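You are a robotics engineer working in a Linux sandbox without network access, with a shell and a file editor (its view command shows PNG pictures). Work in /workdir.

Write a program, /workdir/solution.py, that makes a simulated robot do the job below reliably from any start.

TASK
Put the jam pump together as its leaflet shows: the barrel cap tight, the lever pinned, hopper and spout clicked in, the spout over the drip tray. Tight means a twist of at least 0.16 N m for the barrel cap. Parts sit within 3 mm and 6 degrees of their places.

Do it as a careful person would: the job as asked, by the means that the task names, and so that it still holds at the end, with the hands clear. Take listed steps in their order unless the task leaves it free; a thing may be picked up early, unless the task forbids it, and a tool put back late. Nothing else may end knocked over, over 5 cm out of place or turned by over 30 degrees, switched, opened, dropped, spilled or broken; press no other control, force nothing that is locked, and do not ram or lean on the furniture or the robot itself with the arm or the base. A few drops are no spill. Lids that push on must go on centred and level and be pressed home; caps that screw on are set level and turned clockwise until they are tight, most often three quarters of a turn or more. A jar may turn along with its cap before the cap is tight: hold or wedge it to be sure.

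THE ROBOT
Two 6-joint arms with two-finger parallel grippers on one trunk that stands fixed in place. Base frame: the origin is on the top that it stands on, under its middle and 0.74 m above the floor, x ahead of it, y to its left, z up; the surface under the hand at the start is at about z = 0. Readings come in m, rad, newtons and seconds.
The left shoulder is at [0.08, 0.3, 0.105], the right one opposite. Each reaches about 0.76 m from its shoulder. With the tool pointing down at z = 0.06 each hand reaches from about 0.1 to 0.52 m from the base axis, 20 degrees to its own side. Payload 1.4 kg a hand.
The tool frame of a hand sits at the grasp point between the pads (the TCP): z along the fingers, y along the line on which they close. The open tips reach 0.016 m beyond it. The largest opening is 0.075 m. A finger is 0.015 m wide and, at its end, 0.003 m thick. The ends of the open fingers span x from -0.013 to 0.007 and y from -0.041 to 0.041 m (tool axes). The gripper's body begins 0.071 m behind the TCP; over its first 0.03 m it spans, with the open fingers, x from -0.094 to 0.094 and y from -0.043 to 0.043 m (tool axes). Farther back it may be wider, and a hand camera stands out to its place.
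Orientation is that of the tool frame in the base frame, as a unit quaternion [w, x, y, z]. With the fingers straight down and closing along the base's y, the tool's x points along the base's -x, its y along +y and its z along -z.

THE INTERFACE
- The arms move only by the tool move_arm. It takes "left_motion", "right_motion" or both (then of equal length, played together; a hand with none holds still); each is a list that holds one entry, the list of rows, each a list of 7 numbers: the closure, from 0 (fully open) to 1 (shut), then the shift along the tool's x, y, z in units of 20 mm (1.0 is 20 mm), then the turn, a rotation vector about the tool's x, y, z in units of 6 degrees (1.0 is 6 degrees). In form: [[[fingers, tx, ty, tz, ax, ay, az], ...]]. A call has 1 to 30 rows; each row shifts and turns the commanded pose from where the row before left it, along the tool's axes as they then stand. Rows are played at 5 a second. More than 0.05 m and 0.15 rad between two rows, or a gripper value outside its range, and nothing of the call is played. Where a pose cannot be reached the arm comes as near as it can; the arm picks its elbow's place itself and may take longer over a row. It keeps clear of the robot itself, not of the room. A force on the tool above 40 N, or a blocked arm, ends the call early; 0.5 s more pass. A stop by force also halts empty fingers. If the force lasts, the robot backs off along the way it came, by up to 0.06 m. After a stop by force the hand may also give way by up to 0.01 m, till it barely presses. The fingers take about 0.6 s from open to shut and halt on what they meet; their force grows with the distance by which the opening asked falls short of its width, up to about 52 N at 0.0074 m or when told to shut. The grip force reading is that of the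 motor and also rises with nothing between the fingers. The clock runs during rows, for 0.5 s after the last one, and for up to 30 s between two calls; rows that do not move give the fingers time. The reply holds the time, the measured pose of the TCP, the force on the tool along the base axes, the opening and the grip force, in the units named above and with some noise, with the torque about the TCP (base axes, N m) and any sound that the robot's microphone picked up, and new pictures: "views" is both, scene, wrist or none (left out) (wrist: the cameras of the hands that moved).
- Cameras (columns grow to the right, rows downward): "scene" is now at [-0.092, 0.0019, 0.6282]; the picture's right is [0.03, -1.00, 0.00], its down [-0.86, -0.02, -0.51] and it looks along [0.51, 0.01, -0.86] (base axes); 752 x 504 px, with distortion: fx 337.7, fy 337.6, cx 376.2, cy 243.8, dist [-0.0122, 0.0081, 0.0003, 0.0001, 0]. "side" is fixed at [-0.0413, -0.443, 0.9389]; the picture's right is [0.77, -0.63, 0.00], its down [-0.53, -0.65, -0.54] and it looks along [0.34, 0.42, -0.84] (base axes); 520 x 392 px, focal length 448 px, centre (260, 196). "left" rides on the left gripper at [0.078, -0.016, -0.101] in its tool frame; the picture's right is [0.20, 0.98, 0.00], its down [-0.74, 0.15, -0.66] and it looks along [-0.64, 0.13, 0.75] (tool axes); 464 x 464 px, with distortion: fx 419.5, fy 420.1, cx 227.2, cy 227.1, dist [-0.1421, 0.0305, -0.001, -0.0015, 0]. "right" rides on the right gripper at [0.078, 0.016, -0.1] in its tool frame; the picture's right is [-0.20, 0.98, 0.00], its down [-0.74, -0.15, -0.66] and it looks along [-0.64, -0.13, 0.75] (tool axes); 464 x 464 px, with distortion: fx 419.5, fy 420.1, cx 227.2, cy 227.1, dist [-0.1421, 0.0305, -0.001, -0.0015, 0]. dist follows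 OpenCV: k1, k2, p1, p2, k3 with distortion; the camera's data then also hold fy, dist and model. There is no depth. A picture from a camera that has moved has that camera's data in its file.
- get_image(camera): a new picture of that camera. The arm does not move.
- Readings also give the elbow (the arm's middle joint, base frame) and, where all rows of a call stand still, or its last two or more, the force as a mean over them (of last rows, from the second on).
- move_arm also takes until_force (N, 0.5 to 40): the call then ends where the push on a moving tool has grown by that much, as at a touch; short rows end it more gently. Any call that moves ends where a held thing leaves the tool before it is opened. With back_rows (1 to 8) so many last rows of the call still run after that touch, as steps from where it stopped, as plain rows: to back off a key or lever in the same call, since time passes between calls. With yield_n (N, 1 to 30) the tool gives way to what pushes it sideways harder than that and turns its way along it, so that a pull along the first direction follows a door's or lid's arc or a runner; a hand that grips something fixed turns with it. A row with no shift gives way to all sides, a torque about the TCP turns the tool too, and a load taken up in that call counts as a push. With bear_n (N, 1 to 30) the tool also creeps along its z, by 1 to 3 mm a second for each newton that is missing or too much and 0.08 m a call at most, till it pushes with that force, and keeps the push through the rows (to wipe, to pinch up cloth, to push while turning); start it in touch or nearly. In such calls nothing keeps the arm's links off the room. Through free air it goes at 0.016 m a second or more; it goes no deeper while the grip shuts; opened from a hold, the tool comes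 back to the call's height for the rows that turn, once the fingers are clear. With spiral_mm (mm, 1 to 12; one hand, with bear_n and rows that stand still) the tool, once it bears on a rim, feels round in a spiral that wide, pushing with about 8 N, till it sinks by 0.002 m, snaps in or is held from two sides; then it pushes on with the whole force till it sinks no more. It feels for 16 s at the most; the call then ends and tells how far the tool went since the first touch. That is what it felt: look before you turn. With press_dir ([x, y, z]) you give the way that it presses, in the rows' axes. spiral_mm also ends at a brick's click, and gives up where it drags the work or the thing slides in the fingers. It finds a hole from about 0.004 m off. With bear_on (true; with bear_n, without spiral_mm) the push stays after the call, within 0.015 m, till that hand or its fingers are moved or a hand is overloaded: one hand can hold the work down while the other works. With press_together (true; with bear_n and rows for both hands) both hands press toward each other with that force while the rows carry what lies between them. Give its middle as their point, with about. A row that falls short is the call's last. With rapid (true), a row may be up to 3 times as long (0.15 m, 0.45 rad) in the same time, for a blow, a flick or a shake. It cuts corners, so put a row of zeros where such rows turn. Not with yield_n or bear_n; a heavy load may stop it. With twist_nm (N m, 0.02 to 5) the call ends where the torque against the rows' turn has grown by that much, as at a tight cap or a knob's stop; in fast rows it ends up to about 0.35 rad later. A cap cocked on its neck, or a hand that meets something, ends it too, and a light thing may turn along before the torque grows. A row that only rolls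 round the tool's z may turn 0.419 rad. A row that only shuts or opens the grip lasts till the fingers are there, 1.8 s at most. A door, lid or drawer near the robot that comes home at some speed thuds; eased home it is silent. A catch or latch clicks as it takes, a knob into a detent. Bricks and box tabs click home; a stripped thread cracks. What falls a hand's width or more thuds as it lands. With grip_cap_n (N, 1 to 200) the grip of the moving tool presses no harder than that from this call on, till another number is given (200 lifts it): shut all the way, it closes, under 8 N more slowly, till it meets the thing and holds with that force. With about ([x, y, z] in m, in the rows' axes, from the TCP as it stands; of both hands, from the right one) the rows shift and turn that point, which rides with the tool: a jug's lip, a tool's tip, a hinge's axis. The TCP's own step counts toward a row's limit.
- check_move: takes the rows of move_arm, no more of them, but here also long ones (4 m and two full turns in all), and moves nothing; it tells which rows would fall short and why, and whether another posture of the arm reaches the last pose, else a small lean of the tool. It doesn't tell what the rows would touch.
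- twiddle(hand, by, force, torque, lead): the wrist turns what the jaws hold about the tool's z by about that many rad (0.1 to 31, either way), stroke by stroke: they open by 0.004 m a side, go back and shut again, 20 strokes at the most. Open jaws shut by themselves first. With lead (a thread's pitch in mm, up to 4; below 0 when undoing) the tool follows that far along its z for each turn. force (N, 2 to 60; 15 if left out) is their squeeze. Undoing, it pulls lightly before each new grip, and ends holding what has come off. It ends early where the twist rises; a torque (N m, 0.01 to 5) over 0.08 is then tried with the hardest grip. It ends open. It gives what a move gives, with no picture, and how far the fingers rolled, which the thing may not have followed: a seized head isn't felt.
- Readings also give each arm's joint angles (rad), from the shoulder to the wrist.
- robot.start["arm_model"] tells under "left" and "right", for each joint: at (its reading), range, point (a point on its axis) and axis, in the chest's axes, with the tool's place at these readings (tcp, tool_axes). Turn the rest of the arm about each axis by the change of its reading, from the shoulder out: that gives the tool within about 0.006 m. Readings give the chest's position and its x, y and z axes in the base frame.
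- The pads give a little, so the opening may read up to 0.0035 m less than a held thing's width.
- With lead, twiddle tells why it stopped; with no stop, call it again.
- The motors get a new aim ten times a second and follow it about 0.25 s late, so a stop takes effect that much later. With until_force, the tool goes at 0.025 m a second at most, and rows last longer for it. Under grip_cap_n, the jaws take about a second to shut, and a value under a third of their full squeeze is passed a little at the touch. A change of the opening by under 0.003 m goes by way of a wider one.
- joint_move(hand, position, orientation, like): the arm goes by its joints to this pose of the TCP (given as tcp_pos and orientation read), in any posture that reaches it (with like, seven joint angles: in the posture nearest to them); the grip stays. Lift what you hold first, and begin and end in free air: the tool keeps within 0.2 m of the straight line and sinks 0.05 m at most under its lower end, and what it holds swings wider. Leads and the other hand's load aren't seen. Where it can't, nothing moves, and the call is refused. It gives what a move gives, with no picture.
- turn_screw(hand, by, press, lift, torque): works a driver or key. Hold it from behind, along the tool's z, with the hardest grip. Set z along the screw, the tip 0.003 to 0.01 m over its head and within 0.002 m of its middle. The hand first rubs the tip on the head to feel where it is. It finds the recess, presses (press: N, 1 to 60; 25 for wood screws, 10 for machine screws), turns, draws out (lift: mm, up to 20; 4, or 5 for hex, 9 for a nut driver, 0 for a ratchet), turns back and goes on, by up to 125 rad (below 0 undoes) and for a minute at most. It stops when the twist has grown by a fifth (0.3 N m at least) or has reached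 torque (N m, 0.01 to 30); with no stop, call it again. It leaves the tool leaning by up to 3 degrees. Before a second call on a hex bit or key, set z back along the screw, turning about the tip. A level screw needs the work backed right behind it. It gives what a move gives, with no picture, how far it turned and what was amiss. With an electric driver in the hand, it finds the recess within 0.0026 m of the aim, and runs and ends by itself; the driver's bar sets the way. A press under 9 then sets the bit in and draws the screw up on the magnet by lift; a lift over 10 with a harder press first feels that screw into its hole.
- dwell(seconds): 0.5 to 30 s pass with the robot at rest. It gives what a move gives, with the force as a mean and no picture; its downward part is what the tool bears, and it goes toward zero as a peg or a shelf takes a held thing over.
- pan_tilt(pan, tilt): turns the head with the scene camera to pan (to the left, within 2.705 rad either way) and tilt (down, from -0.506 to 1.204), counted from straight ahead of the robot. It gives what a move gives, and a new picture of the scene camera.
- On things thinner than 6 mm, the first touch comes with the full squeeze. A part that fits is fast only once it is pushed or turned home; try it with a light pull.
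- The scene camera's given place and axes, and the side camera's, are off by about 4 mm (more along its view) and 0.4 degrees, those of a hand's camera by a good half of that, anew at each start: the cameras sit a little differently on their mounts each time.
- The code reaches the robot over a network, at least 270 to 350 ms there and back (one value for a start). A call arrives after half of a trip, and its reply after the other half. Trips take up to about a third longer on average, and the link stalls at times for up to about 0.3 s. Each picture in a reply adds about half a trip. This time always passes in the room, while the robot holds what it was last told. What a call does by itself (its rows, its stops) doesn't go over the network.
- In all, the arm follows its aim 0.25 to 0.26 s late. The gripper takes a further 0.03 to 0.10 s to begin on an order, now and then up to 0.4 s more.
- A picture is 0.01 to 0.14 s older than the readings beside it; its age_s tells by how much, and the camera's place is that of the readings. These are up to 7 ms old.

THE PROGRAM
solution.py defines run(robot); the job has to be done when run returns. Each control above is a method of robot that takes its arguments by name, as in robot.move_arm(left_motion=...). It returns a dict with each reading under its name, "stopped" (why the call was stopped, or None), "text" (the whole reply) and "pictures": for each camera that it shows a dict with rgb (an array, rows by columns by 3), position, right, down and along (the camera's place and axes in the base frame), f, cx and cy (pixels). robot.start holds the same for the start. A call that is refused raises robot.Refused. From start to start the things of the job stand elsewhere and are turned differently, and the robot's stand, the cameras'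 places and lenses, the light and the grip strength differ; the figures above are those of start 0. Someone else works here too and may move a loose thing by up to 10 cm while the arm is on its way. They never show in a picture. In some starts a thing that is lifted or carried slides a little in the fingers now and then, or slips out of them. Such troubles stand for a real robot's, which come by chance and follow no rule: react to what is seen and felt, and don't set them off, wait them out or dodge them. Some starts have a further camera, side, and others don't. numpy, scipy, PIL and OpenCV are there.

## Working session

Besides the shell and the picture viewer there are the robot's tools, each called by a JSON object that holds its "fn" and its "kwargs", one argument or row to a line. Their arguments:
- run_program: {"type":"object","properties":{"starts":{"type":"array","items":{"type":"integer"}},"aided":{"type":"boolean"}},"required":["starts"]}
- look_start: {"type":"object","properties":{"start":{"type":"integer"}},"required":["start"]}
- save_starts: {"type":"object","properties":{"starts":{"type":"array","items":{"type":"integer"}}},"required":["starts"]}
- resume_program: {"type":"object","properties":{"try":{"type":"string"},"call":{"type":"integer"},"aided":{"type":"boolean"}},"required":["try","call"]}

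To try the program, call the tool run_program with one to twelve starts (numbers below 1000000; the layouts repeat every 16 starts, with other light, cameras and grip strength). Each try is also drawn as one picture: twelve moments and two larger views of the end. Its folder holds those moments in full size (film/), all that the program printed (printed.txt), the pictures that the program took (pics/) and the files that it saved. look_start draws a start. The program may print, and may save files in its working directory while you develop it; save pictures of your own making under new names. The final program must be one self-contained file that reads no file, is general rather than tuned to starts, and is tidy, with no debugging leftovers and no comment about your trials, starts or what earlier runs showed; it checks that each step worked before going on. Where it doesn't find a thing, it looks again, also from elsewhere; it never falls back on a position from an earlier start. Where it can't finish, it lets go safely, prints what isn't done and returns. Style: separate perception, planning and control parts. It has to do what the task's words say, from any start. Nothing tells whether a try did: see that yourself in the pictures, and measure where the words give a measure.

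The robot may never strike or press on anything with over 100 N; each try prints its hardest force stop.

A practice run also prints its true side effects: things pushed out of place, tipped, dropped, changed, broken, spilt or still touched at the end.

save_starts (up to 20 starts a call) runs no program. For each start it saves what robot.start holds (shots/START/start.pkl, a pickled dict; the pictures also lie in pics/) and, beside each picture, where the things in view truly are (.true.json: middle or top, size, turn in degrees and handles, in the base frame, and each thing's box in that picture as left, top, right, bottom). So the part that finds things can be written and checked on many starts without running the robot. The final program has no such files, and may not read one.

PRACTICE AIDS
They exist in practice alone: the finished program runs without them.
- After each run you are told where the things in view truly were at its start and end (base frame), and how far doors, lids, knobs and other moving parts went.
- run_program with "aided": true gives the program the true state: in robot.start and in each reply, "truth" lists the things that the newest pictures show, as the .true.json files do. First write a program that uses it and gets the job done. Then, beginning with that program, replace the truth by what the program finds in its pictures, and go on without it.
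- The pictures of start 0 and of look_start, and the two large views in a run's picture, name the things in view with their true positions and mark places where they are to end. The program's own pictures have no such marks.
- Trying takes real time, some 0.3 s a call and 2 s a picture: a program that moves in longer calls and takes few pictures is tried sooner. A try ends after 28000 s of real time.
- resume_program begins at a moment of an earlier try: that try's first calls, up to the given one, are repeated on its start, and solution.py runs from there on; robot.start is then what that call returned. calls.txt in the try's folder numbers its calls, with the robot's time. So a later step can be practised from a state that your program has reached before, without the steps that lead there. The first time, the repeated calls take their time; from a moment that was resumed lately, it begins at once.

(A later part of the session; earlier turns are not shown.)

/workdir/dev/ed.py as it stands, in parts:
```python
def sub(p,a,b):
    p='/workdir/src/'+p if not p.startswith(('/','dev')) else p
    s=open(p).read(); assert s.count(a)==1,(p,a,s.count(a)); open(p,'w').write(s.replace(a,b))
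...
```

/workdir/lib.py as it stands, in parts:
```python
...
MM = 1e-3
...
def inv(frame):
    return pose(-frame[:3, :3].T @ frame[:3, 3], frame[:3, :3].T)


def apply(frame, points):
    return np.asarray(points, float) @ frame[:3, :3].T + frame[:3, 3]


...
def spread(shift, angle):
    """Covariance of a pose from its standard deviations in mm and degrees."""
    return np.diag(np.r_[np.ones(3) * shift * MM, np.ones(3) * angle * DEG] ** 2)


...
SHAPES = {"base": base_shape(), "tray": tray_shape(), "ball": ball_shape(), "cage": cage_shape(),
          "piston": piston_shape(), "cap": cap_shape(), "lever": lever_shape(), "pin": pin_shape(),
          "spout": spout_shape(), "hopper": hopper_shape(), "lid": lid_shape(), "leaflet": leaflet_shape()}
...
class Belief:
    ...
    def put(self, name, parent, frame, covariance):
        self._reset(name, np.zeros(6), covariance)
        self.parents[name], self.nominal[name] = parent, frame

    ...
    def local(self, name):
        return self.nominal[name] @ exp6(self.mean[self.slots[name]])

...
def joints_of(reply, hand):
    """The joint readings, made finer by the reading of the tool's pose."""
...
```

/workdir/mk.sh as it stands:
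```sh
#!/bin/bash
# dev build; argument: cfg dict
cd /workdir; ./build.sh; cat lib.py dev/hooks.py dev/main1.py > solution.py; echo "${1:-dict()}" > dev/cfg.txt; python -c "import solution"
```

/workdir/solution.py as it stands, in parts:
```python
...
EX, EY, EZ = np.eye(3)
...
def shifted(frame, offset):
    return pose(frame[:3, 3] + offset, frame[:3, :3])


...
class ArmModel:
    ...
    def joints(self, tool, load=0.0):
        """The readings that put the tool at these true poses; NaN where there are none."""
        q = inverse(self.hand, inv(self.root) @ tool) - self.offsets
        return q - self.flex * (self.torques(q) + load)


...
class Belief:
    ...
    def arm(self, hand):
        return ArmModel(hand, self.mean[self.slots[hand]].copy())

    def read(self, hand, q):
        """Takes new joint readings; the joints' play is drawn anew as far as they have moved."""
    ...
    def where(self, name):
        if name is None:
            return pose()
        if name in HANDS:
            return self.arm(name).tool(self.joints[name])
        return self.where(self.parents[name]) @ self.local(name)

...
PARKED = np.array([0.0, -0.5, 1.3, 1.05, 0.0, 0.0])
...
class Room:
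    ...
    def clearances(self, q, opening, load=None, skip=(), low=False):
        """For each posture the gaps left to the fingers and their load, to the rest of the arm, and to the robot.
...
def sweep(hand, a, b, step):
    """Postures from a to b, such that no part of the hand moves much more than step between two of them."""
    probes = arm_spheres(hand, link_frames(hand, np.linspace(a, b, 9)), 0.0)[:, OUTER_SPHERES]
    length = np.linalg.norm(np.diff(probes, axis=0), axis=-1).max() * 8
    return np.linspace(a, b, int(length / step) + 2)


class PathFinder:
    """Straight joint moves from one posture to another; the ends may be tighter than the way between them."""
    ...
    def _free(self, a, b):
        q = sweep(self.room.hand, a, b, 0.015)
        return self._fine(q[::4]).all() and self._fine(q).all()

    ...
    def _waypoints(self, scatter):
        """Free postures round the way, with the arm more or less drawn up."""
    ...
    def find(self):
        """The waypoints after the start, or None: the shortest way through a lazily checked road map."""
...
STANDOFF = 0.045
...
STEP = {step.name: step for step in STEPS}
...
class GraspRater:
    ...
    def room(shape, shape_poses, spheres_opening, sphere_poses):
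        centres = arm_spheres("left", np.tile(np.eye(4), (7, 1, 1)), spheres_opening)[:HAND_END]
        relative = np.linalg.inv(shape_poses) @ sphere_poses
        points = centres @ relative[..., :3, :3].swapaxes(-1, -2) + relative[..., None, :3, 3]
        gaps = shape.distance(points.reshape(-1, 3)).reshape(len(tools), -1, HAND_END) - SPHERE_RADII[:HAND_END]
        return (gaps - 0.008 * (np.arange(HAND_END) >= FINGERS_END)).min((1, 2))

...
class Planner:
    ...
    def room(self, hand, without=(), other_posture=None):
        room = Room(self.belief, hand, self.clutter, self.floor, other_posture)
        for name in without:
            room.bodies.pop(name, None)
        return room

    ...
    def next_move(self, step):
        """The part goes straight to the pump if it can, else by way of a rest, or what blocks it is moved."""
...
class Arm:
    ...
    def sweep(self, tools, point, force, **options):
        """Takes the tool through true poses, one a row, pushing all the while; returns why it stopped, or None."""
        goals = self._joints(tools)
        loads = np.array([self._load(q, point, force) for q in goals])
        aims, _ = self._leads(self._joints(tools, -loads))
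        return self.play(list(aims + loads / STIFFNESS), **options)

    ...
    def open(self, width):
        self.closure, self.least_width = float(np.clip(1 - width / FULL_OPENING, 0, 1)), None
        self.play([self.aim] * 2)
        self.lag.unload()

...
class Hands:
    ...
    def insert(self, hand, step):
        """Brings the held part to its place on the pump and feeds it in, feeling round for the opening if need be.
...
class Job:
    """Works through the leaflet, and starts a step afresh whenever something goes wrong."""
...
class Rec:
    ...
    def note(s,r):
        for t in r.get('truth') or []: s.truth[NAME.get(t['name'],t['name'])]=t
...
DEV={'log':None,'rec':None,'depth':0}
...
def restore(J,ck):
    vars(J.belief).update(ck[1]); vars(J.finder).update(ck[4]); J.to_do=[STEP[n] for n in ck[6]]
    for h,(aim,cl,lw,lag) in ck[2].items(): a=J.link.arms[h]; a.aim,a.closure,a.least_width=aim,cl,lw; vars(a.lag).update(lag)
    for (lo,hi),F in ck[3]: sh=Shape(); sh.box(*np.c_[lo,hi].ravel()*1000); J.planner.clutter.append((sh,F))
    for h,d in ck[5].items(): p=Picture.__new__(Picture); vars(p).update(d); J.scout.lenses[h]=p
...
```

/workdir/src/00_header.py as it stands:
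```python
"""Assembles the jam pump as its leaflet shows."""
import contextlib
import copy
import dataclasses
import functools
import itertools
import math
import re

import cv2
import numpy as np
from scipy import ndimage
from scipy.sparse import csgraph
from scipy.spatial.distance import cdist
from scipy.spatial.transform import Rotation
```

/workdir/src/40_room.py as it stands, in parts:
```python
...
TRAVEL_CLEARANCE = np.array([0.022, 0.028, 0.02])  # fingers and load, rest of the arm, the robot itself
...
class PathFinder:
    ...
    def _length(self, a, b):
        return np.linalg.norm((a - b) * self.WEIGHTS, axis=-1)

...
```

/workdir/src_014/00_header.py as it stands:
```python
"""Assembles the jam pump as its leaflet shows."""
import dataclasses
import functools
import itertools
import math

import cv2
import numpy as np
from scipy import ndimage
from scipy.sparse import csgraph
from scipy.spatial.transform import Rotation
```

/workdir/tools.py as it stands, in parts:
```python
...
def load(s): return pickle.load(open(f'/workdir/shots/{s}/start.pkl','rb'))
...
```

{"fn": "run_program", "kwargs": {
  "starts": [34,40,35,38],
  "aided": true
}}

```text
start 34: the program ran to its end; ended at 3077 s after 2110 calls; force stops 0; side effects: none; picture: runs/018_start34/film.png
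truly, at the start (base frame, m): jam pump base middle [0.36, 0.02, 0.083], turned -90.0 degrees; drip tray middle [0.227, 0.309, 0.009], turned 31.0 degrees; valve ball middle [0.475, 0.222, 0.008], turned -146.0 degrees; valve cage middle [0.181, 0.059, 0.015], turned 73.0 degrees; pump piston middle [0.166, -0.144, 0.04], turned 157.0 degrees; pump lever middle [0.486, -0.075, 0.009], turned -176.0 degrees; hinge pin middle [0.213, -0.064, 0.01], turned -92.0 degrees; hopper lid middle [0.488, 0.321, 0.017], turned 58.0 degrees; barrel cap middle [0.331, -0.188, 0.009], turned 4.0 degrees; filling spout middle [0.433, -0.161, 0.021], turned 9.0 degrees; jam hopper middle [0.396, 0.189, 0.052], turned -86.0 degrees; sliding lid middle [0.364, 0.446, 0.014], turned -90.0 degrees; sliding lid middle [0.264, 0.446, 0.014], turned -90.0 degrees; sliding lid middle [0.264, 0.542, 0.014], turned -90.0 degrees; leaflet middle [0.629, 0.02, 0.133], turned -90.0 degrees; frozen cocoa dough roll middle [0.245, 0.665, 0.024], turned 50.0 degrees
truly, at the end (base frame, m): jam pump base middle [0.36, 0.02, 0.083], turned -90.0 degrees; drip tray middle [0.297, 0.034, 0.02], turned -90.0 degrees; valve ball middle [0.413, 0.072, 0.068], turned 73.0 degrees; valve cage middle [0.414, 0.072, 0.093], turned 103.0 degrees; pump piston middle [0.365, -0.032, 0.1], turned -175.0 degrees; pump lever middle [0.486, -0.075, 0.009], turned -176.0 degrees; hinge pin middle [0.213, -0.064, 0.01], turned -92.0 degrees; hopper lid middle [0.488, 0.321, 0.017], turned 58.0 degrees; barrel cap middle [0.131, 0.003, 0.009], turned 79.0 degrees; filling spout middle [0.433, -0.161, 0.021], turned 9.0 degrees; jam hopper middle [0.396, 0.189, 0.052], turned -86.0 degrees
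Trying again: the cap is not where it was.
Trying again: the cap does not go in.
Trying again: the cap does not go in.
Trying again: the cap does not go in.
Trying again: the cap does not go in.
Trying again: the cap does not go in.
Trying again: the cap does not go in.
Trying again: the cap does not go in.
Stopped, because the cap does not go in. Not done: cap, lever, pin, spout, hopper, lid.

start 40: the program ran to its end; ended at 453 s after 142 calls; force stops 0; side effects: none; picture: runs/018_start40/film.png
truly, at the start (base frame, m): jam pump base middle [0.329, -0.317, 0.083], turned -88.0 degrees; drip tray middle [0.171, -0.277, 0.009], turned -95.0 degrees; valve ball middle [0.166, 0.026, 0.008], turned 34.0 degrees; valve cage middle [0.146, -0.114, 0.015], turned -170.0 degrees; pump piston middle [0.275, -0.563, 0.04], turned -87.0 degrees; pump lever middle [0.611, -0.52, 0.009], turned 50.0 degrees; hinge pin middle [0.325, -0.555, 0.01], turned -86.0 degrees; hopper lid middle [0.318, 0.016, 0.017], turned -94.0 degrees; barrel cap middle [0.171, -0.475, 0.009], turned 39.0 degrees; filling spout middle [0.222, -0.072, 0.021], turned 18.0 degrees; jam hopper middle [0.339, -0.122, 0.052], turned -80.0 degrees; sliding lid middle [0.364, 0.242, 0.014], turned -90.0 degrees; sliding lid middle [0.264, 0.242, 0.014], turned -90.0 degrees; sliding lid middle [0.364, 0.146, 0.014], turned -90.0 degrees; leaflet middle [0.58, -0.216, 0.133], turned -89.0 degrees; frozen cocoa dough roll middle [0.245, 0.365, 0.024], turned 50.0 degrees
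truly, at the end (base frame, m): jam pump base middle [0.329, -0.317, 0.083], turned -88.0 degrees; drip tray middle [0.265, -0.305, 0.02], turned 92.0 degrees; valve ball middle [0.166, 0.026, 0.008], turned 34.0 degrees; valve cage middle [0.146, -0.114, 0.015], turned -170.0 degrees; pump piston middle [0.275, -0.563, 0.04], turned -87.0 degrees; pump lever middle [0.611, -0.52, 0.009], turned 50.0 degrees; hinge pin middle [0.325, -0.555, 0.01], turned -86.0 degrees; hopper lid middle [0.318, 0.016, 0.017], turned -94.0 degrees; barrel cap middle [0.171, -0.475, 0.009], turned 39.0 degrees; filling spout middle [0.222, -0.072, 0.021], turned 18.0 degrees; jam hopper middle [0.339, -0.122, 0.052], turned -80.0 degrees; frozen cocoa dough roll middle [0.245, 0.365, 0.024], turned 50.0 degrees; sliding lid middle [0.364, 0.242, 0.014], turned -90.0 degrees; sliding lid middle [0.264, 0.242, 0.014], turned -90.0 degrees; frozen cocoa dough roll middle [0.245, 0.435, 0.024], turned -20.0 degrees; sliding lid middle [0.364, 0.146, 0.014], turned -90.0 degrees
Trying again: the right arm finds no free way.
Trying again: the right arm finds no free way.
Trying again: the right arm finds no free way.
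Trying again: the right arm finds no free way.
Trying again: the right arm finds no free way.
Trying again: the right arm finds no free way.
Trying again: the right arm finds no free way.
Trying again: the right arm finds no free way.
Stopped, because the right arm finds no free way. Not done: ball, cage, piston, cap, lever, pin, spout, hopper, lid.

start 35: the program ran to its end; ended at 1488 s after 692 calls; force stops 0; side effects: none; picture: runs/018_start35/film.png
truly, at the start (base frame, m): jam pump base middle [0.366, 0.115, 0.083], turned -87.0 degrees; drip tray middle [0.105, 0.12, 0.009], turned 85.0 degrees; valve ball middle [0.188, 0.1, 0.008], turned 78.0 degrees; valve cage middle [0.227, 0.203, 0.015], turned 3.0 degrees; pump piston middle [0.181, -0.129, 0.04], turned -157.0 degrees; pump lever middle [0.428, -0.149, 0.009], turned -139.0 degrees; hinge pin middle [0.283, -0.064, 0.01], turned -86.0 degrees; hopper lid middle [0.368, 0.423, 0.017], turned 14.0 degrees; barrel cap middle [0.317, -0.246, 0.009], turned 104.0 degrees; filling spout middle [0.151, 0.292, 0.021], turned -35.0 degrees; jam hopper middle [0.433, 0.291, 0.052], turned 161.0 degrees; sliding lid middle [0.364, 0.546, 0.014], turned -90.0 degrees; leaflet middle [0.629, 0.12, 0.133], turned -90.0 degrees; sliding lid middle [0.264, 0.546, 0.014], turned -90.0 degrees; sliding lid middle [0.364, 0.642, 0.014], turned -90.0 degrees; sliding lid middle [0.264, 0.642, 0.014], turned -90.0 degrees
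truly, at the end (base frame, m): jam pump base middle [0.366, 0.115, 0.083], turned -87.0 degrees; drip tray middle [0.303, 0.125, 0.02], turned 93.0 degrees; valve ball middle [0.418, 0.17, 0.068], turned 110.0 degrees; valve cage middle [0.417, 0.17, 0.093], turned -24.0 degrees; pump piston middle [0.373, 0.064, 0.1], turned -124.0 degrees; pump lever middle [0.378, 0.063, 0.149], turned -87.0 degrees; hinge pin middle [0.448, 0.058, 0.149], turned 16.0 degrees; hopper lid middle [0.368, 0.423, 0.017], turned 14.0 degrees; barrel cap middle [0.373, 0.064, 0.108], turned 143.0 degrees; filling spout middle [0.343, 0.128, 0.104], turned -41.0 degrees; jam hopper middle [0.433, 0.291, 0.052], turned 161.0 degrees
Trying again: the lever is not where it was.
Trying again: the spout is not home.
Trying again: the spout is not where it was.
Trying again: the left arm finds no free way.
Trying again: the spout is not where it was.
Trying again: the spout is not where it was.
Trying again: there is no way to move the spout.
Trying again: there is no way to move the spout.
Trying again: there is no way to move the spout.
Stopped, because there is no way to move the spout. Not done: spout, hopper, lid.

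start 38: the program ran to its end; ended at 788 s after 390 calls; force stops 0; side effects: pump lever is still touched; picture: runs/018_start38/film.png
truly, at the start (base frame, m): jam pump base middle [0.401, -0.093, 0.083], turned -80.0 degrees; drip tray middle [0.18, -0.162, 0.009], turned -137.0 degrees; valve ball middle [0.289, 0.204, 0.008], turned 51.0 degrees; valve cage middle [0.105, 0.128, 0.015], turned 84.0 degrees; pump piston middle [0.24, 0.047, 0.04], turned 71.0 degrees; pump lever middle [0.456, -0.363, 0.009], turned 12.0 degrees; hinge pin middle [0.25, -0.314, 0.01], turned -86.0 degrees; hopper lid middle [0.392, 0.221, 0.017], turned -98.0 degrees; barrel cap middle [0.281, -0.432, 0.009], turned -2.0 degrees; filling spout middle [0.144, 0.036, 0.021], turned -120.0 degrees; jam hopper middle [0.395, 0.095, 0.052], turned -94.0 degrees; sliding lid middle [0.364, 0.346, 0.014], turned -90.0 degrees; sliding lid middle [0.264, 0.346, 0.014], turned -90.0 degrees; sliding lid middle [0.364, 0.442, 0.014], turned -90.0 degrees; sliding lid middle [0.264, 0.442, 0.014], turned -90.0 degrees; leaflet middle [0.629, -0.08, 0.133], turned -90.0 degrees
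truly, at the end (base frame, m): jam pump base middle [0.401, -0.093, 0.083], turned -80.0 degrees; drip tray middle [0.338, -0.091, 0.02], turned -80.0 degrees; valve cage middle [0.446, -0.033, 0.093], turned 19.0 degrees; pump piston middle [0.415, -0.144, 0.1], turned 36.0 degrees; pump lever middle [0.307, -0.296, 0.396], turned -90.0 degrees; hinge pin middle [0.25, -0.314, 0.01], turned -86.0 degrees; hopper lid middle [0.392, 0.221, 0.017], turned -98.0 degrees; barrel cap middle [0.415, -0.144, 0.108], turned 53.0 degrees; filling spout middle [0.144, 0.036, 0.021], turned -120.0 degrees; jam hopper middle [0.395, 0.095, 0.052], turned -94.0 degrees; sliding lid middle [0.364, 0.346, 0.014], turned -90.0 degrees; sliding lid middle [0.264, 0.346, 0.014], turned -90.0 degrees
Trying again: the piston is not home.
Trying again: the right arm finds no free way.
Trying again: the right arm finds no free way.
Trying again: the right arm finds no free way.
Trying again: the right arm finds no free way.
Trying again: the right arm finds no free way.
Trying again: the right arm finds no free way.
Trying again: the right arm finds no free way.
Trying again: the right arm finds no free way.
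Stopped, because the right arm finds no free way. Not done: lever, pin, spout, hopper, lid.
```

```bash
cd /workdir; cat src/40_room.py | tail -n +36 | grep -v '^$'
```

```text
class Room:
    """A snapshot of everything that one arm has to keep clear of; below floor there may be unknown things."""
    def __init__(self, belief, hand, clutter, floor, other_posture=None):
        self.hand, self.model, self.floor, self.bodies = hand, belief.arm(hand), floor, {}
        other = belief.arm(OTHER[hand]).frames(belief.joints[OTHER[hand]] if other_posture is None else other_posture)
        self.add("other arm", upper_arm_shape(other), pose())
        self.add("other hand", gripper_shape(belief.openings[OTHER[hand]]), other[6])
        self.add("stand", STAND, pose())
        for name in belief.things():
            if belief.parents[name] != hand:
                self.add(name, SHAPES[name], belief.where(name))
        if "leaflet" in self.bodies:
            self.add("surroundings", SURROUNDINGS, belief.where("leaflet"))
        if "base" in self.bodies:
            self.add("side wall", SIDE_WALL, pose(belief.where("base")[:3, 3]))
        for k, (shape, frame) in enumerate(clutter):
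            self.add(k, shape, frame)
    def add(self, name, shape, frame):
        corners = apply(frame, list(itertools.product(*np.transpose(shape.bounds))))
        self.bodies[name] = shape, inv(frame), corners.min(0) - FAR, corners.max(0) + FAR
    def distance(self, points, skip=()):
        """How far points (..., 3) are from the nearest body, up to FAR."""
        flat = points.reshape(-1, 3)
        out, (x, y, z) = np.full(len(flat), FAR), np.ascontiguousarray(flat.T)
        for name, (shape, back, low, high) in self.bodies.items():
            near = np.flatnonzero((z < high[2]) & (y > low[1]) & (y < high[1]) & (x > low[0]) & (x < high[0]))
            if len(near) and name not in skip:
                out[near] = np.minimum(out[near], shape.distance(apply(back, flat[near])))
        return out.reshape(points.shape[:-1])
    def own_clearance(self, q, opening):
        """The gap between the hand and the robot's own body, as the robot reckons it."""
        frames = link_frames(self.hand, q)
        centres = arm_spheres(self.hand, frames, opening)
        hand, lower = centres[:, OUTER_SPHERES], centres[:, FOREARM_END:]
        gaps = np.linalg.norm(hand[:, :, None] - lower[:, None], axis=-1) - SPHERE_RADII[FOREARM_END:]
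        to_stand = STAND.distance(centres[:, FINGERS_END:FOREARM_END].reshape(-1, 3)).reshape(len(q), -1)
        swing = np.c_[np.cos(q[:, 0]), np.sin(SIDE[self.hand] * q[:, 0])]
        wrist_out = ((frames[:, 5, :2, 3] - arm_root(self.hand)[:2]) * swing).sum(1)
        return np.min([(gaps.min(2) - SPHERE_RADII[OUTER_SPHERES]).min(1), wrist_out - 0.025,
                       (to_stand - SPHERE_RADII[FINGERS_END:FOREARM_END]).min(1)], 0)
    def clearances(self, q, opening, load=None, skip=(), low=False):
        """For each posture the gaps left to the fingers and their load, to the rest of the arm, and to the robot.
        load holds points in the tool frame. With low, the fingers may come down to the table and touch what is
        named in skip.
        """
        frames = self.model.frames(q)
        centres = arm_spheres(self.hand, frames, opening)
        tips, radii = centres[:, :FINGERS_END], SPHERE_RADII[:FINGERS_END]
        if load is not None:
            carried = load @ frames[:, 6, :3, :3].swapaxes(1, 2) + frames[:, 6, None, :3, 3]
            tips, radii = np.concatenate([tips, carried], 1), np.r_[radii, np.zeros(len(load))]
        fingers = np.minimum(self.distance(tips, skip), FAR if low else tips[..., 2] - self.floor)
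        rest = centres[:, FINGERS_END:-3]
        floors = self.floor * (np.arange(FINGERS_END, len(SPHERE_RADII) - 3) < FOREARM_END)
        rest = np.minimum(self.distance(rest, ("stand",)), rest[..., 2] - floors) - SPHERE_RADII[FINGERS_END:-3]
        return np.c_[(fingers - radii).min(1), rest.min(1), self.own_clearance(q, opening)]
def sweep(hand, a, b, step):
    """Postures from a to b, such that no part of the hand moves much more than step between two of them."""
    probes = arm_spheres(hand, link_frames(hand, np.linspace(a, b, 9)), 0.0)[:, OUTER_SPHERES]
    length = np.linalg.norm(np.diff(probes, axis=0), axis=-1).max() * 8
    return np.linspace(a, b, int(length / step) + 2)
class PathFinder:
    """Straight joint moves from one posture to another; the ends may be tighter than the way between them."""
    WEIGHTS = np.array([1.0, 1.0, 1.0, 0.6, 0.5, 0.3])
    def __init__(self, room, start, goal, opening, load):
        self.room, self.opening, self.load = room, opening, load
        self.ends = np.array([start, goal])
        self.end_places = self._places(self.ends)
        self.end_gaps = room.clearances(self.ends, opening, load)
        self.random = np.random.default_rng(0)
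    def _places(self, q):
        return arm_spheres(self.room.hand, link_frames(self.room.hand, q), 0.0)[:, OUTER_SPHERES]
    def _fine(self, q):
        away = np.linalg.norm(self._places(q)[:, None] - self.end_places, axis=-1).max(-1)
        needed = np.minimum((self.end_gaps - 3 * MM + 0.12 * away[..., None]).min(1), TRAVEL_CLEARANCE)
        return (self.room.clearances(q, self.opening, self.load) >= needed).all(1)
    def _free(self, a, b):
        q = sweep(self.room.hand, a, b, 0.015)
        return self._fine(q[::4]).all() and self._fine(q).all()
    def _length(self, a, b):
        return np.linalg.norm((a - b) * self.WEIGHTS, axis=-1)
    def _waypoints(self, scatter):
        """Free postures round the way, with the arm more or less drawn up."""
        share, raised = self.random.uniform(0, 1, (2, 120, 1))
        share = np.clip(2 * share - 0.5, 0, 1)
        q = self.ends[0] + share * (self.ends[1] - self.ends[0])
        q[:, 1:4] += raised ** 2 * (PARKED[1:4] - q[:, 1:4])
        q += self.random.normal(size=q.shape) * scatter * self.random.uniform(0, 1, (len(q), 1)) / self.WEIGHTS ** 0.5
        q = q[joint_margin(q) > 0.08]
        return q[self._fine(q)] if len(q) else q
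    def find(self):
        """The waypoints after the start, or None: the shortest way through a lazily checked road map."""
        nodes, state = self.ends, np.zeros((2, 2))
        for scatter in (0.15, 0.3, 0.5, 0.8, None):
            for _ in range(60):
                lengths = self._length(nodes[:, None], nodes[None])
                costs = np.where(state < 0, 0, lengths + np.where(state > 0, 0.1, 0.3 + 0.3 * lengths))
                before = csgraph.dijkstra(costs, indices=1, return_predecessors=True)[1]
                way = [0]
                while way[-1] not in (1, -9999):
                    way.append(before[way[-1]])
                if way[-1] != 1:
                    break
                for a, b in zip(way, way[1:]):
                    if state[a, b] == 0:
                        state[a, b] = state[b, a] = 1 if self._free(nodes[a], nodes[b]) else -1
                    if state[a, b] < 0:
                        break
                else:
                    return list(nodes[way[1:]])
            if scatter:
                nodes = np.r_[nodes, self._waypoints(scatter)]
                state = np.pad(state, (0, len(nodes) - len(state)))
        return None
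```

```bash
cd /workdir; for s in 40 38; do echo == $s; grep -E 'STEP|MOVE|TROUBLE|INSPECT|LOSE|route .* None|END|TEXT|Trace' runs/018_start$s/log.txt | cut -c1-190 | uniq -f1 | head -42; done
```

```text
== 40
  84 STEP tray
  85   MOVE tray 0.96 right ('85/-10', array([25.6,  1.9, 22. ])) False  0.1s
 122   INSPECT tray True [1.7 1.8 1.6] TRUE off [-0.2  1.1  0.8] tilt 0 yaw 180
 122 STEP ball
 123   MOVE ball 0.78 right ('75/25', array([-4.2,  0. , 19.6])) False  0.4s
 124     route right None 1.6s
 124 TROUBLE the right arm finds no free way
 125   MOVE ball 0.78 right ('75/25', array([-4.2,  0. , 19.6])) False  0.3s
 126     route right None 1.6s
 126 TROUBLE the right arm finds no free way
 127   MOVE ball 0.78 right ('75/25', array([-4.2,  0. , 19.6])) False  0.3s
 128     route right None 1.5s
 128 TROUBLE the right arm finds no free way
 129   MOVE ball 0.78 right ('75/25', array([-4.2,  0. , 19.6])) False  0.4s
 130     route right None 1.8s
 130 TROUBLE the right arm finds no free way
 131   MOVE ball 0.78 right ('75/25', array([-4.2,  0. , 19.6])) False  0.4s
 132     route right None 1.6s
 132 TROUBLE the right arm finds no free way
 133   MOVE ball 0.78 right ('75/25', array([-4.2,  0. , 19.6])) False  0.4s
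 134     route right None 2.0s
 134 TROUBLE the right arm finds no free way
 135   MOVE ball 0.78 right ('75/25', array([-4.2,  0. , 19.6])) False  0.4s
 136     route right None 2.0s
 136 TROUBLE the right arm finds no free way
 137   MOVE ball 0.78 right ('75/25', array([-4.2,  0. , 19.6])) False  0.4s
 138     route right None 1.9s
 138 TROUBLE the right arm finds no free way
 139   MOVE ball 0.78 right ('75/25', array([-4.2,  0. , 19.6])) False  0.4s
 140     route right None 2.1s
 140 TROUBLE the right arm finds no free way
 142 END ['ball', 'cage', 'piston', 'cap', 'lever', 'pin', 'spout', 'hopper', 'lid'] ['TRUE off [-0.2  1.1  0.8] tilt 0 yaw 180', 'TRUE off [-205.2  296.2  -60. ] tilt 0', 'TRUE off [-230.1 
== 38
  46 STEP tray
  47   MOVE tray 1.11 left ('-137/20', array([25.6, -4.2, 22.4])) False  0.2s
  81   INSPECT tray True [-0.1  0.7  1. ] TRUE off [ 1.6 -0.2  0.8] tilt 0 yaw 0
  81 STEP ball
  82   MOVE ball 0.63 right ('60/35', array([-4.2,  0. , 19.6])) False  0.3s
 112   INSPECT ball True [-24.   0.   0.] TRUE off [ 0.3 -2.   0. ] tilt 35
 112 STEP cage
 113   MOVE cage 1.45 right ('105/35', array([-6.4,  0. , 33.1])) False  0.3s
 146   INSPECT cage True [-0.6  1.5  3.2] TRUE off [ 0.4 -1.   0.5] tilt 0
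 146 STEP piston
 147   MOVE piston 1.60 right ('60/30', array([-3.7,  0. , 76.4])) False  0.4s
 188   INSPECT piston True [2.3 0.9 1.2] TRUE off [-0.4 -0.6  0. ] tilt 0
 188 TROUBLE the piston is not home
 189   MOVE piston 1.60 right ('25/31', array([-3.7,  0. , 76.4])) False  0.1s
 210   INSPECT piston True [1.1 0.7 0.4] TRUE off [ 0.6 -0.7  0. ] tilt 0
 210 STEP cap
 211   MOVE cap 1.61 right ('-30/25', array([-4.9,  0. , 20.5])) False  0.1s
 365   INSPECT cap True [-6.3  0.4  0.7] TRUE off [-0.4 -0.6  0. ] tilt 0
 365 STEP lever
 366   MOVE lever 1.46 right ('102/-15', array([-52.2,   0. ,  20.3])) (array([194.9, -39.3]), 120)  0.6s
 381     route right None 2.2s
 381 TROUBLE the right arm finds no free way
 382   MOVE lever 1.34 right ('102/-15', array([-52.9,  -0.2,  17.6])) (array([230. , -29.9]), 90)  0.5s
 382     route right None 2.6s
 382 TROUBLE the right arm finds no free way
 383   MOVE lever 1.34 right ('102/-15', array([-52.9,  -0.2,  17.6])) (array([230. , -29.9]), 90)  0.4s
 383     route right None 2.3s
 383 TROUBLE the right arm finds no free way
 384   MOVE lever 1.34 right ('102/-15', array([-52.9,  -0.2,  17.6])) (array([230. , -29.9]), 90)  0.4s
 384     route right None 2.3s
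 384 TROUBLE the right arm finds no free way
 385   MOVE lever 1.34 right ('102/-15', array([-52.9,  -0.2,  17.6])) (array([230. , -29.9]), 90)  0.4s
 385     route right None 2.2s
 385 TROUBLE the right arm finds no free way
 386   MOVE lever 1.34 right ('102/-15', array([-52.9,  -0.2,  17.6])) (array([230. , -29.9]), 90)  0.4s
 386     route right None 2.1s
 386 TROUBLE the right arm finds no free way
 387   MOVE lever 1.34 right ('102/-15', array([-52.9,  -0.2,  17.6])) (array([230. , -29.9]), 90)  0.3s
 387     route right None 1.6s
 387 TROUBLE the right arm finds no free way
 388   MOVE lever 1.34 right ('102/-15', array([-52.9,  -0.2,  17.6])) (array([230. , -29.9]), 90)  0.4s
 388     route right None 2.2s
```

```bash
cd /workdir; cat src/44_planner.py | grep -v '^$' | cut -c1-160; sed -n 1,9p src/40_room.py
```

```text
# ======================================================================================
# Planning, part 3: choosing hands, grasps, resting places and views
# ======================================================================================
def lines(tools, direction, distances):
    """Poses (tools, distances, 4, 4) that lie so far along a direction from each tool pose."""
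    out = np.repeat(tools[:, None], len(distances), 1)
    out[..., :3, 3] += np.outer(distances, direction)
    return out
def leaned(tools, lean, opening):
    """The tool poses tipped sideways about the fingertips, and raised so that the lower tip is as high as before."""
    out = tools.copy()
    for tool, result in zip(tools, out) if lean else ():
        tips = pose(apply(tool, 0.011 * EZ))
        result[:] = tips @ turn(unit(np.cross(tool[:3, 1], EZ)), lean) @ inv(tips) @ tool
        result[2, 3] += max(0.0, opening / 2 * abs(math.sin(lean)) - MM)
    return out
def together(first, second):
    """The rating of two moves that both have to work."""
    worse = np.minimum(first, second)
    return worse + 0.08 * np.where(worse > 0, np.maximum(first, second), 0)
@dataclasses.dataclass
class Move:
    """One hand takes a part, unless it holds it already, and carries it to the pump or to a resting place."""
    step: Step
    rating: float = -9.0
    hand: str = None
    turn: np.ndarray = None     # the turn of the part's frame in which the grasp is given
    grasp: np.ndarray = None
    opening: float = 0.0
    lean: float = 0.0
    rest: np.ndarray = None
    meeting: np.ndarray = None  # where the other hand holds the part out
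    carries: bool = True
    def tool(self, lying):
        return leaned((lying @ self.turn @ self.grasp)[None], self.lean, self.opening)[0]
class GraspRater:
    """Rates ways of taking and placing a part with one hand; a rating above 0 is feasible, above 1 easy."""
    LEAST = np.array([0.0005, 0.006, 0.014])
    AMPLE = np.array([0.008, 0.026, 0.035])
    def __init__(self, room, step):
        self.room, self.step = room, step
    def rate(self, line, opening):
        q = self.room.model.joints(line)
        rating = np.full(len(line), -9.0)
        margin = (joint_margin(q).min(1) - 0.06) / 0.3
        able = margin > 0
        if able.any():
            gaps = self.room.clearances(q[able].reshape(-1, 6), opening, skip=(self.step.name,), low=True)
            gaps = gaps.reshape(able.sum(), -1, 3).min(1)
            shares = np.minimum(np.c_[(gaps - self.LEAST) / (self.AMPLE - self.LEAST), margin[able]], 1)
            ease = shares.mean(1) - 0.15 * np.abs(q[able, 0, 4:]).sum(1) - 0.5 * np.abs(line[able, 0, 2, 2] + 0.92)
            rating[able] = shares.min(1) * (1 + 0.5 * np.maximum(ease, 0))
        return rating
    def _best(self, frame, turns, grasp, purpose, rate):
        """For each of the part's grasps, or for the given one, its best rating over the part's turns, and that turn."""
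        tools, worths = map(np.array, zip(*(self.step.grasps if grasp is None else [(grasp, (1, 1))])))
        ratings = rate((frame @ turns[None] @ tools[:, None]).reshape(-1, 4, 4)).reshape(len(tools), -1)
        return np.minimum(ratings.max(1), ratings.max(1) * worths[:, purpose]), turns[ratings.argmax(1)]
    def picks(self, lying, opening, lean=0.0, grasp=None):
        return self._best(lying, self.step.turns, grasp, 0, lambda tools: self.rate(
            lines(leaned(tools, lean, opening), EZ, (0, 0.015, 0.03, STANDOFF)), opening))
    def places(self, base, grasp=None):
        step = self.step
        back = step.hollow + np.array([0, 0.3, 0.6, 1.0]) * (step.entry + 0.03)
        return self._best(base @ step.goal, step.goal_turns, grasp, 1, lambda tools: self.rate(
            lines(tools, -base[:3, :3] @ step.way, back), step.loose))
def hand_gaps(holder, holder_opening, tools, opening):
    """The room between a hand that holds a part and another at each of these poses, on their ways in and out."""
    def room(shape, shape_poses, spheres_opening, sphere_poses):
        centres = arm_spheres("left", np.tile(np.eye(4), (7, 1, 1)), spheres_opening)[:HAND_END]
        relative = np.linalg.inv(shape_poses) @ sphere_poses
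        points = centres @ relative[..., :3, :3].swapaxes(-1, -2) + relative[..., None, :3, 3]
        gaps = shape.distance(points.reshape(-1, 3)).reshape(len(tools), -1, HAND_END) - SPHERE_RADII[:HAND_END]
        return (gaps - 0.008 * (np.arange(HAND_END) >= FINGERS_END)).min((1, 2))
    takers = lines(tools, EZ, (0, 0.02, STANDOFF, 0))
    holders = np.array([holder, holder, holder, holder @ pose(-0.025 * EZ)])
    return np.minimum(room(gripper_shape(holder_opening), holders, opening, takers),
                      room(gripper_shape(opening), takers, holder_opening, holders))
class Planner:
    """Decides on the next move toward a step, from what is believed about the room."""
    def __init__(self, belief):
        self.belief, self.clutter, self.floor, self.random = belief, [], 0.0, np.random.default_rng(0)
    def room(self, hand, without=(), other_posture=None):
        room = Room(self.belief, hand, self.clutter, self.floor, other_posture)
        for name in without:
            room.bodies.pop(name, None)
        return room
    def rater(self, hand, step, without=()):
        return GraspRater(self.room(hand, without, PARKED), step)
    def _places(self, step):
        return {hand: self.rater(hand, step, (step.name,)).places(self.belief.where("base"))[0] for hand in HANDS}
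    def _takes(self, step, without=()):
        """Rows of each grasp's rating and turn, with hand, opening and lean; awkward ones only where needed."""
        holder, count = self.belief.parents[step.name], len(step.grasps)
        if holder in HANDS:
            return [(np.r_[np.full(count - 1, -9.0), 1.5], np.tile(np.eye(4), (count, 1, 1)), holder, 0.0, 0.0)]
        lying, out, narrow = self.belief.where(step.name), [], step.width + 0.014
        for opening, lean, worth in ((step.wide, 0, 1.0), (narrow, 0, 0.8), (narrow, 9, 0.7), (narrow, -9, 0.7)):
            if not out or max(row[0].max() for row in out) < worth:
                for hand in HANDS:
                    ratings, turns = self.rater(hand, step, without).picks(lying, opening, lean * DEG)
                    out.append((np.minimum(ratings, worth * ratings), turns, hand, opening, lean * DEG))
        return sorted(out, key=lambda row: -row[0].max())
    @staticmethod
    def _choose(step, takes, onward, rest=None):
        """The best of the takes, given for each hand how well each grasp serves afterwards."""
        best = Move(step)
        for ratings, turns, hand, opening, lean in takes:
            ratings = together(ratings, onward[hand])
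            k = ratings.argmax()
            if ratings[k] > best.rating:
                best = Move(step, ratings[k], hand, turns[k], step.grasps[k][0], opening, lean, rest)
        return best
    def resting_places(self, step, hand, away_from=None):
        """Free spots on the table, the roomiest and handiest first; the top-heavy spout rests in its socket."""
        if step.name == "spout":
            yield from (self.belief.where("base") @ rest for rest in SPOUT_RESTS)
            return
        room = self.room(hand, (step.name, "other arm", "other hand"))
        spots = np.array([(x, y, 0.012) for x in np.arange(0.13, 0.48, 0.02) for y in np.arange(-0.56, 0.57, 0.02)])
        low, high = SHAPES[step.name].bounds
        free = room.distance(spots) - min(0.04, (high - low)[:2].min() / 2)
        reach = np.array([np.linalg.norm(spots - arm_root(h), axis=1) for h in (hand, OTHER[hand])])
        score = np.minimum(free, 0.06) - 0.3 * np.abs(reach[0] - 0.32) - 0.1 * np.abs(reach[1] - 0.32)
        if away_from is not None:
            score -= np.linalg.norm(spots - away_from, axis=1) < 0.2
        middle = pose(-(low + high) / 2 * (1, 1, 0))
        for _ in range(8):
            x, y, _ = spot = spots[score.argmax()]
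            score[np.linalg.norm(spots - spot, axis=1) < 0.06] = -9
            for yaw in np.arange(1 if len(step.turns) > 2 else 12 // len(step.turns)) * math.pi / 6:
                frame = flat_pose(x, y, yaw) @ middle
                if room.distance(apply(frame, SHAPES[step.name].cloud)).min() > 0.022:
                    yield frame
    def _by_way_of_rest(self, step, takes, away_from=None):
        """The best move to a resting place from which the part can go to the pump, if need be by a second one."""
        raters, best, rests = [self.rater(hand, step, (step.name,)) for hand in HANDS], Move(step), []
        places = np.array(list(self._places(step).values()))
        def option(rest, there, onward):
            move = self._choose(step, takes, dict(zip(HANDS, there)), rest)
            move.rating = float(together(move.rating, onward))
            return max(best, move, key=lambda choice: choice.rating)
        for rest in self.resting_places(step, takes[0][2], away_from):
            there = np.array([rater.picks(rest, step.wide)[0] for rater in raters])
            rests.append((rest, there, together(there, places).max()))
            best = option(*rests[-1])
            if best.rating > min(takes[0][0].max(), 1.2) + 0.1:
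                break
        for rest, there, _ in rests if best.rating < 0.15 else ():
            best = option(rest, there, 0.5 * max(min(together(there, then).max(), onward) for _, then, onward in rests))
        return best
    def _handover(self, step, giver, hold, width):
        """The best way for the other hand to take over a part that the giver holds with the grasp hold."""
        taker, giver_model = OTHER[giver], self.belief.arm(giver)
        turns, grasps_, onward = map(np.array, zip(*((spin, grasp, max(rating, 0.4 * worth[0])) for spin in step.turns[::2]
                                                    for (grasp, worth), rating in zip(step.grasps, self._places(step)[taker]))))
        ratings = np.minimum(onward, (hand_gaps(hold, width + 0.012, turns @ grasps_, step.wide) - 0.002) / 0.012)
        kept = np.argsort(-ratings * self.random.uniform(0.7, 1, len(ratings)))[:30]
        middles = self.random.uniform((0.16, -0.16, 0.16), (0.42, 0.16, 0.36), (6000, 3))
        tools = np.tile(np.eye(4), (len(middles), 1, 1))
        tools[:, :3, :3], tools[:, :3, 3] = Rotation.random(len(middles), self.random).as_matrix(), middles
        q = giver_model.joints(tools)
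        fine = (joint_margin(q) > 0.25) & (joint_margin(giver_model.joints(tools @ pose(-STANDOFF * EZ))) > 0.15)
        fine[fine] = (self.room(giver, (step.name,), PARKED).clearances(q[fine], width) > (0.07, 0.04, 0.03)).all(1)
        meetings, q = tools[fine] @ inv(hold), q[fine]
        margins = joint_margin(self.belief.arm(taker).joints(meetings[:, None] @ (turns @ grasps_)[kept]))
        promise = np.minimum(margins / 0.4, ratings[kept]) + 0.2 * np.minimum(margins, 0.6) - meetings[:, None, 2, 3]
        best = Move(step)
        for m in np.argsort(-promise.max(1))[:25]:
            k = kept[promise[m].argmax()]
            rater = GraspRater(self.room(taker, (step.name, "other hand"), q[m]), step)
            line = lines((meetings[m] @ turns[k] @ grasps_[k])[None], meetings[m][:3, 2], (0, STANDOFF / 2, STANDOFF))
            rating = float(together(rater.rate(line, step.wide)[0], ratings[k])) - 0.3 * meetings[m][2, 3]
            if rating > best.rating:
                best = Move(step, rating, taker, turns[k], grasps_[k], step.wide, meeting=meetings[m], carries=False)
        return best
    def _pinch(self, step, without=()):
        """The best pinch of a toppled part from which the other hand can take it over."""
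        options, best = [], Move(step)
        for pinch in pinch_steps(step, self.belief.where(step.name)):
            for ratings, turns, hand, opening, lean in self._takes(pinch, without):
                options += [Move(pinch, ratings[k], hand, turns[k], pinch.grasps[k][0], opening, lean, carries=False)
                            for k in np.argsort(-ratings)[:3] if ratings[k] > 0]
        for move in sorted(options, key=lambda option: -option.rating)[:8]:
            if move.rating > best.rating + 0.2:
                move.rating = min(move.rating, self._handover(step, move.hand, move.grasp, move.step.width).rating)
                best = max(best, move, key=lambda choice: choice.rating)
        return best
    def _as_held(self, step):
        """The step with the present grasp as the last of its grasps, if a hand holds the part."""
        if self.belief.parents[step.name] not in HANDS:
            return step
        return dataclasses.replace(step, grasps=step.grasps + [(inv(self.belief.local(step.name)), (1, 1))])
    def _is_toppled(self, name):
        return name != "ball" and self.belief.parents[name] is None and tilt_of(self.belief.where(name)) > 25 * DEG
    def _reach(self, step, without=()):
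        """How well the part can be picked up."""
        steps = pinch_steps(step, self.belief.where(step.name)) if self._is_toppled(step.name) else [step]
        return max((self._takes(each, without)[0][0].max() for each in steps), default=-9.0)
    def _clearing(self, step):
        """A move that takes away a neighbour which keeps the fingers from the part, or None."""
        reach, here = self._reach(step), self.belief.where(step.name)[:3, 3]
        for other in self.belief.things() if reach < 0.25 else ():
            if other in STEP and other not in (step.name, "spout") and self.belief.parents[other] is None \
                    and np.linalg.norm(self.belief.where(other)[:3, 3] - here) < 0.2 and not self._is_toppled(other) \
                    and self._reach(step, (other,)) > max(reach, 0) + 0.25:
                aside = self.put_aside(STEP[other], here)
                if aside.rating > 0.2:
                    return aside
        return None
    def put_aside(self, step, away_from=None):
        step = self._as_held(step)
        return self._by_way_of_rest(step, self._takes(step), away_from)
    def hand_over(self, step):
        giver = self.belief.parents[step.name]
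        return self._handover(step, giver, inv(self.belief.local(step.name)), self.belief.openings[giver])
    def next_move(self, step):
        """The part goes straight to the pump if it can, else by way of a rest, or what blocks it is moved."""
        if self.belief.parents[step.name] is None:
            clearing = self._clearing(step)
            if clearing or self._is_toppled(step.name):
                return clearing or self._pinch(step)
        held = self._as_held(step)
        takes = self._takes(held)
        best = self._choose(held, takes, self._places(held))
        if best.rating < 0.45:
            resting = self._by_way_of_rest(held, takes)
            best = resting if resting.rating > best.rating + 0.25 or best.rating <= 0 else best
        return best
    def views(self, hand, target, nearest, farthest, lowest=0.3):
        """Free postures in which the hand's camera looks at a point from such a distance and at least so steeply."""
        room, cameras = self.room(hand, other_posture=PARKED), []
        heading = math.atan2(*(target - arm_root(hand))[1::-1])
        for distance, elevation, side, roll, nod in self.random.uniform(
                (nearest, lowest, -1.8, -1.2, 0.0), (farthest, 1.5, 1.8, 1.2, 0.25), (1500, 5)):
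            axes = rot(EZ * (heading + side)) @ rot(EY * (elevation + math.pi / 2))
            cameras.append(pose(target - distance * axes[:, 2], axes @ rot(EZ * (math.pi / 2 + roll)) @ rot(-EX * nod)))
        q = room.model.joints(np.array(cameras) @ inv(self.belief.local(hand + " camera")))
        q = q[joint_margin(q) > 0.12]
        return q[(room.clearances(q, FULL_OPENING) > (0.035, 0.04, 0.022)).all(1)] if len(q) else q
# ======================================================================================
# Planning, part 1: clearances and paths
# ======================================================================================

FAR = 0.095
TRAVEL_CLEARANCE = np.array([0.022, 0.028, 0.02])  # fingers and load, rest of the arm, the robot itself
PARKED = np.array([0.0, -0.5, 1.3, 1.05, 0.0, 0.0])
```

```bash
cd /workdir; cat > dev/off.py <<'E'
"offline: J=job(run,tag) restores a checkpoint without a robot; upto(run,n) replays a run to call n"
import sys,os,pickle; sys.path.insert(0,'/workdir')
from dev.rec import read
os.makedirs('/workdir/tmp/off',exist_ok=True); os.chdir('/workdir/tmp/off')
from solution import *
import solution as S
class Stub:
    class Refused(Exception): pass
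def job(run,tag):
    ck=pickle.load(open(f'/workdir/runs/{run}/ck_{tag}.pkl','rb')); R=read(run); st=Stub()
    st.start=[r for n,k,a,r in R if n<=ck[0]][-1]; rec=DEV['rec']=Rec(st,ck[0]); DEV['r']=st.start
    for n,k,a,r in R:
        if n<=ck[0]: rec.note(r)
    J=Job(rec); restore(J,ck); J.R={n:r for n,k,a,r in R}; return J
E
python - <<'E'
from dev.off import *
J=job('018_start40','ball'); b=J.belief; m=J.planner.next_move(STEP['ball']); print(m.hand,m.rating)
tool=shifted(m.tool(b.where('ball')),STANDOFF*EZ); goal=b.arm(m.hand).joints(tool)
np.set_printoptions(precision=3)
print(b.joints,goal)
pf=PathFinder(J.planner.room(m.hand),b.joints[m.hand],goal,m.opening,None); print(pf.end_gaps, pf.find())
for sc in (.15,.3,.5,.8): 
    w=pf._waypoints(sc); print(len(w),[sum(pf._free(e,x) for x in w) for e in pf.ends])
for e in pf.ends:
    q=sweep('right',e,PARKED,0.015); print((pf.room.clearances(q,m.opening)*1000).round()[:14].T)
E
```

```text
right 0.7833637460780472
{'left': array([ 0.003, -0.502,  1.301,  1.048,  0.   , -0.001]), 'right': array([-0.394, -0.214,  2.296,  1.146, -0.147,  1.131])} [ 1.245  0.05   2.023  0.616 -0.031 -0.055]
[[0.021 0.034 0.077]
 [0.037 0.047 0.091]] None
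94 [np.int64(20), np.int64(67)]
85 [np.int64(10), np.int64(58)]
72 [np.int64(8), np.int64(53)]
50 [np.int64(5), np.int64(37)]
[[ 21.  24.  27.  22.  19.  22.  29.  34.  39.  44.  43.  46.  51.  59.]
 [ 34.  35.  38.  44.  47.  47.  47.  47.  47.  47.  47.  47.  47.  47.]
 [ 77.  83.  90.  97. 105. 112. 119. 126. 134. 141. 142. 142. 142. 142.]]
[[ 37.  43.  51.  59.  64.  70.  78.  82.  82.  82.  82.  80.  79.  80.]
 [ 47.  47.  47.  47.  47.  47.  47.  47.  47.  47.  47.  47.  47.  47.]
 [ 91. 104. 112. 120. 129. 137. 146. 154. 157. 158. 158. 158. 157. 157.]]
```

```bash
cd /workdir; python - <<'E'
from dev.ed import *
p='40_room.py'
s=open('/workdir/src/'+p).read(); i=s.index('    def find(self):')
open('/workdir/src/'+p,'w').write(s[:i]+'''    def _joined(self, tree, node):
        """A free way to the node from the tree's root, or from one of its two nearest ends; it joins the tree."""
        nearest = sorted(tree[1:], key=lambda way: self._length(way[-1], node))[:2]
        way = next((way + [node] for way in tree[:1] + nearest if self._free(way[-1], node)), None)
        tree += [way] if way else []
        return way

    def _shortened(self, way):
        """The waypoints after the first, without those that can be left out."""
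        if len(way) == 1:
            return []
        k = next((k for k in range(len(way) - 1, 1, -1) if self._free(way[0], way[k])), 1)
        return [way[k]] + self._shortened(way[k:])

    def find(self):
        """The waypoints after the start, or None. Ways grow from both ends till they meet, at last with less room."""
        if self._free(*self.ends):
            return [self.ends[1]]
        trees = [[[end]] for end in self.ends]
        for scatter, self.share in ((0.15, 1), (0.4, 1), (0.8, 1), (0.2, 0.6), (0.5, 0.6), (0.9, 0.5)):
            for node in sorted(self._waypoints(scatter), key=lambda q: self._length(q, self.ends).sum()):
                out, back = (self._joined(tree, node) for tree in trees)
                if out and back:
                    return self._shortened(out + back[-2::-1])
        return None
''')
sub(p,"        self.random = np.random.default_rng(0)\n","        self.random, self.share = np.random.default_rng(0), 1.0\n")
sub(p,"needed = np.minimum((self.end_gaps - 3 * MM + 0.12 * away[..., None]).min(1), TRAVEL_CLEARANCE)",
 "needed = np.minimum((self.end_gaps - 3 * MM + 0.12 * self.share * away[..., None]).min(1),\n                            TRAVEL_CLEARANCE * (self.share, self.share, 1))")
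E
grep -n csgraph src/*.py; sed -i '/csgraph/d' src/00_header.py; ./mk.sh; python - <<'E'
from dev.off import *
np.set_printoptions(precision=3)
J=job('018_start40','ball'); b=J.belief; m=J.planner.next_move(STEP['ball'])
tool=shifted(m.tool(b.where('ball')),STANDOFF*EZ); goal=b.arm(m.hand).joints(tool)
t=time.time(); print(PathFinder(J.planner.room(m.hand),b.joints[m.hand],goal,m.opening,None).find(),time.time()-t)
J=job('018_start38','lever'); b=J.belief; m=J.planner.next_move(STEP['lever']); h=m.hand
b.joints[h]=joints_of(J.R[381],h); b.put('lever',h,inv(m.grasp),spread(1,1)); b.openings[h]=.012
rest=m.rest; goal=b.arm(h).joints(shifted(rest@m.grasp,STANDOFF*EZ)); load=apply(b.local('lever'),SHAPES['lever'].cloud)
pf=PathFinder(J.planner.room(h),b.joints[h],goal,.012,load); t=time.time(); print(pf.end_gaps,pf.ends,pf.find(),time.time()-t)
E
sed -n '/STEP lever/,/TROUBLE/p' runs/018_start38/log.txt | cut -c1-150 | head -20; tail -4 runs/018_start38/log.txt | cut -c1-100
```

```text
src/00_header.py:13:from scipy.sparse import csgraph
[array([-0.385, -0.269,  2.215,  1.244, -0.233,  1.351]), array([ 0.319, -0.297,  1.973,  0.959, -0.088,  0.725]), array([ 1.126, -0.112,  2.012,  0.666, -0.067, -0.063]), array([ 1.245,  0.05 ,  2.023,  0.616, -0.031, -0.055])] 0.40425777435302734
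[[0.039 0.047 0.147]
 [0.045 0.047 0.086]] [[ 0.128  0.388  1.68   1.005  0.283 -1.725]
 [ 1.232  0.229  1.859  1.153  0.216 -0.914]] [array([ 0.153,  0.266,  1.588,  1.143,  0.296, -1.731]), array([ 0.634, -0.002,  1.544,  1.29 ,  0.066, -1.474]), array([ 1.232,  0.229,  1.859,  1.153,  0.216, -0.914])] 0.8847305774688721
 365 STEP lever
 366    misses lid False sup 0.86 n 340 sur 0.5
 366    misses hopper False sup 0.78 n 589 sur 0.4
 366    misses lever False sup 0.84 n 278 sur 0.4
 366    misses spout False sup 0.67 n 188 sur 1.0
 366    misses pin False sup 0.88 n 190 sur 0.5
 366   MOVE lever 1.46 right ('102/-15', array([-52.2,   0. ,  20.3])) (array([194.9, -39.3]), 120)  0.6s
 367     route right 2 0.1s
 370      fit r lever OK  sup 0.73 n 230 sur 0.8 d [-1.3 -0.6 -0.3] [-0.1  0.1 -0.4] vs truth [ 1.   1.4 -0.1]
 372     settle 2 calls [-1.2 -0.6 -0.3] 0.38 deg sag [ 0.  3. -8.  4.  1.  2.] play [1. 6. 7. 2. 2. 1.]
 373      fit r lever OK  sup 0.77 n 231 sur 1.0 d [0.2 0.2 0. ] [ 0.2  0.1 -0. ] vs truth [ 1.2  1.6 -0.1]
 378     settle 5 calls [-0.6 -0.3 -2.3] 0.46 deg sag [  1.   5. -12.   7.  -0.   2.] play [1. 5. 4. 2. 1. 1.]
 379     shut w 11.8 F 36.1 True
 381      fit r lever OK  sup 0.90 n 97 sur 0.7 d [0.4 0.3 0. ] [ 0.4  0.4 -0.1] vs truth [1.8 1.6 1.8]
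 381     route right None 2.2s
 381 TROUBLE the right arm finds no free way
 389     route right None 2.3s
 389 TROUBLE the right arm finds no free way
 389     route right 1 0.0s
 390 END ['lever', 'pin', 'spout', 'hopper', 'lid'] ['TRUE off [ 1.6 -0.2  0.8] tilt 0 yaw 0', 'TRUE
```

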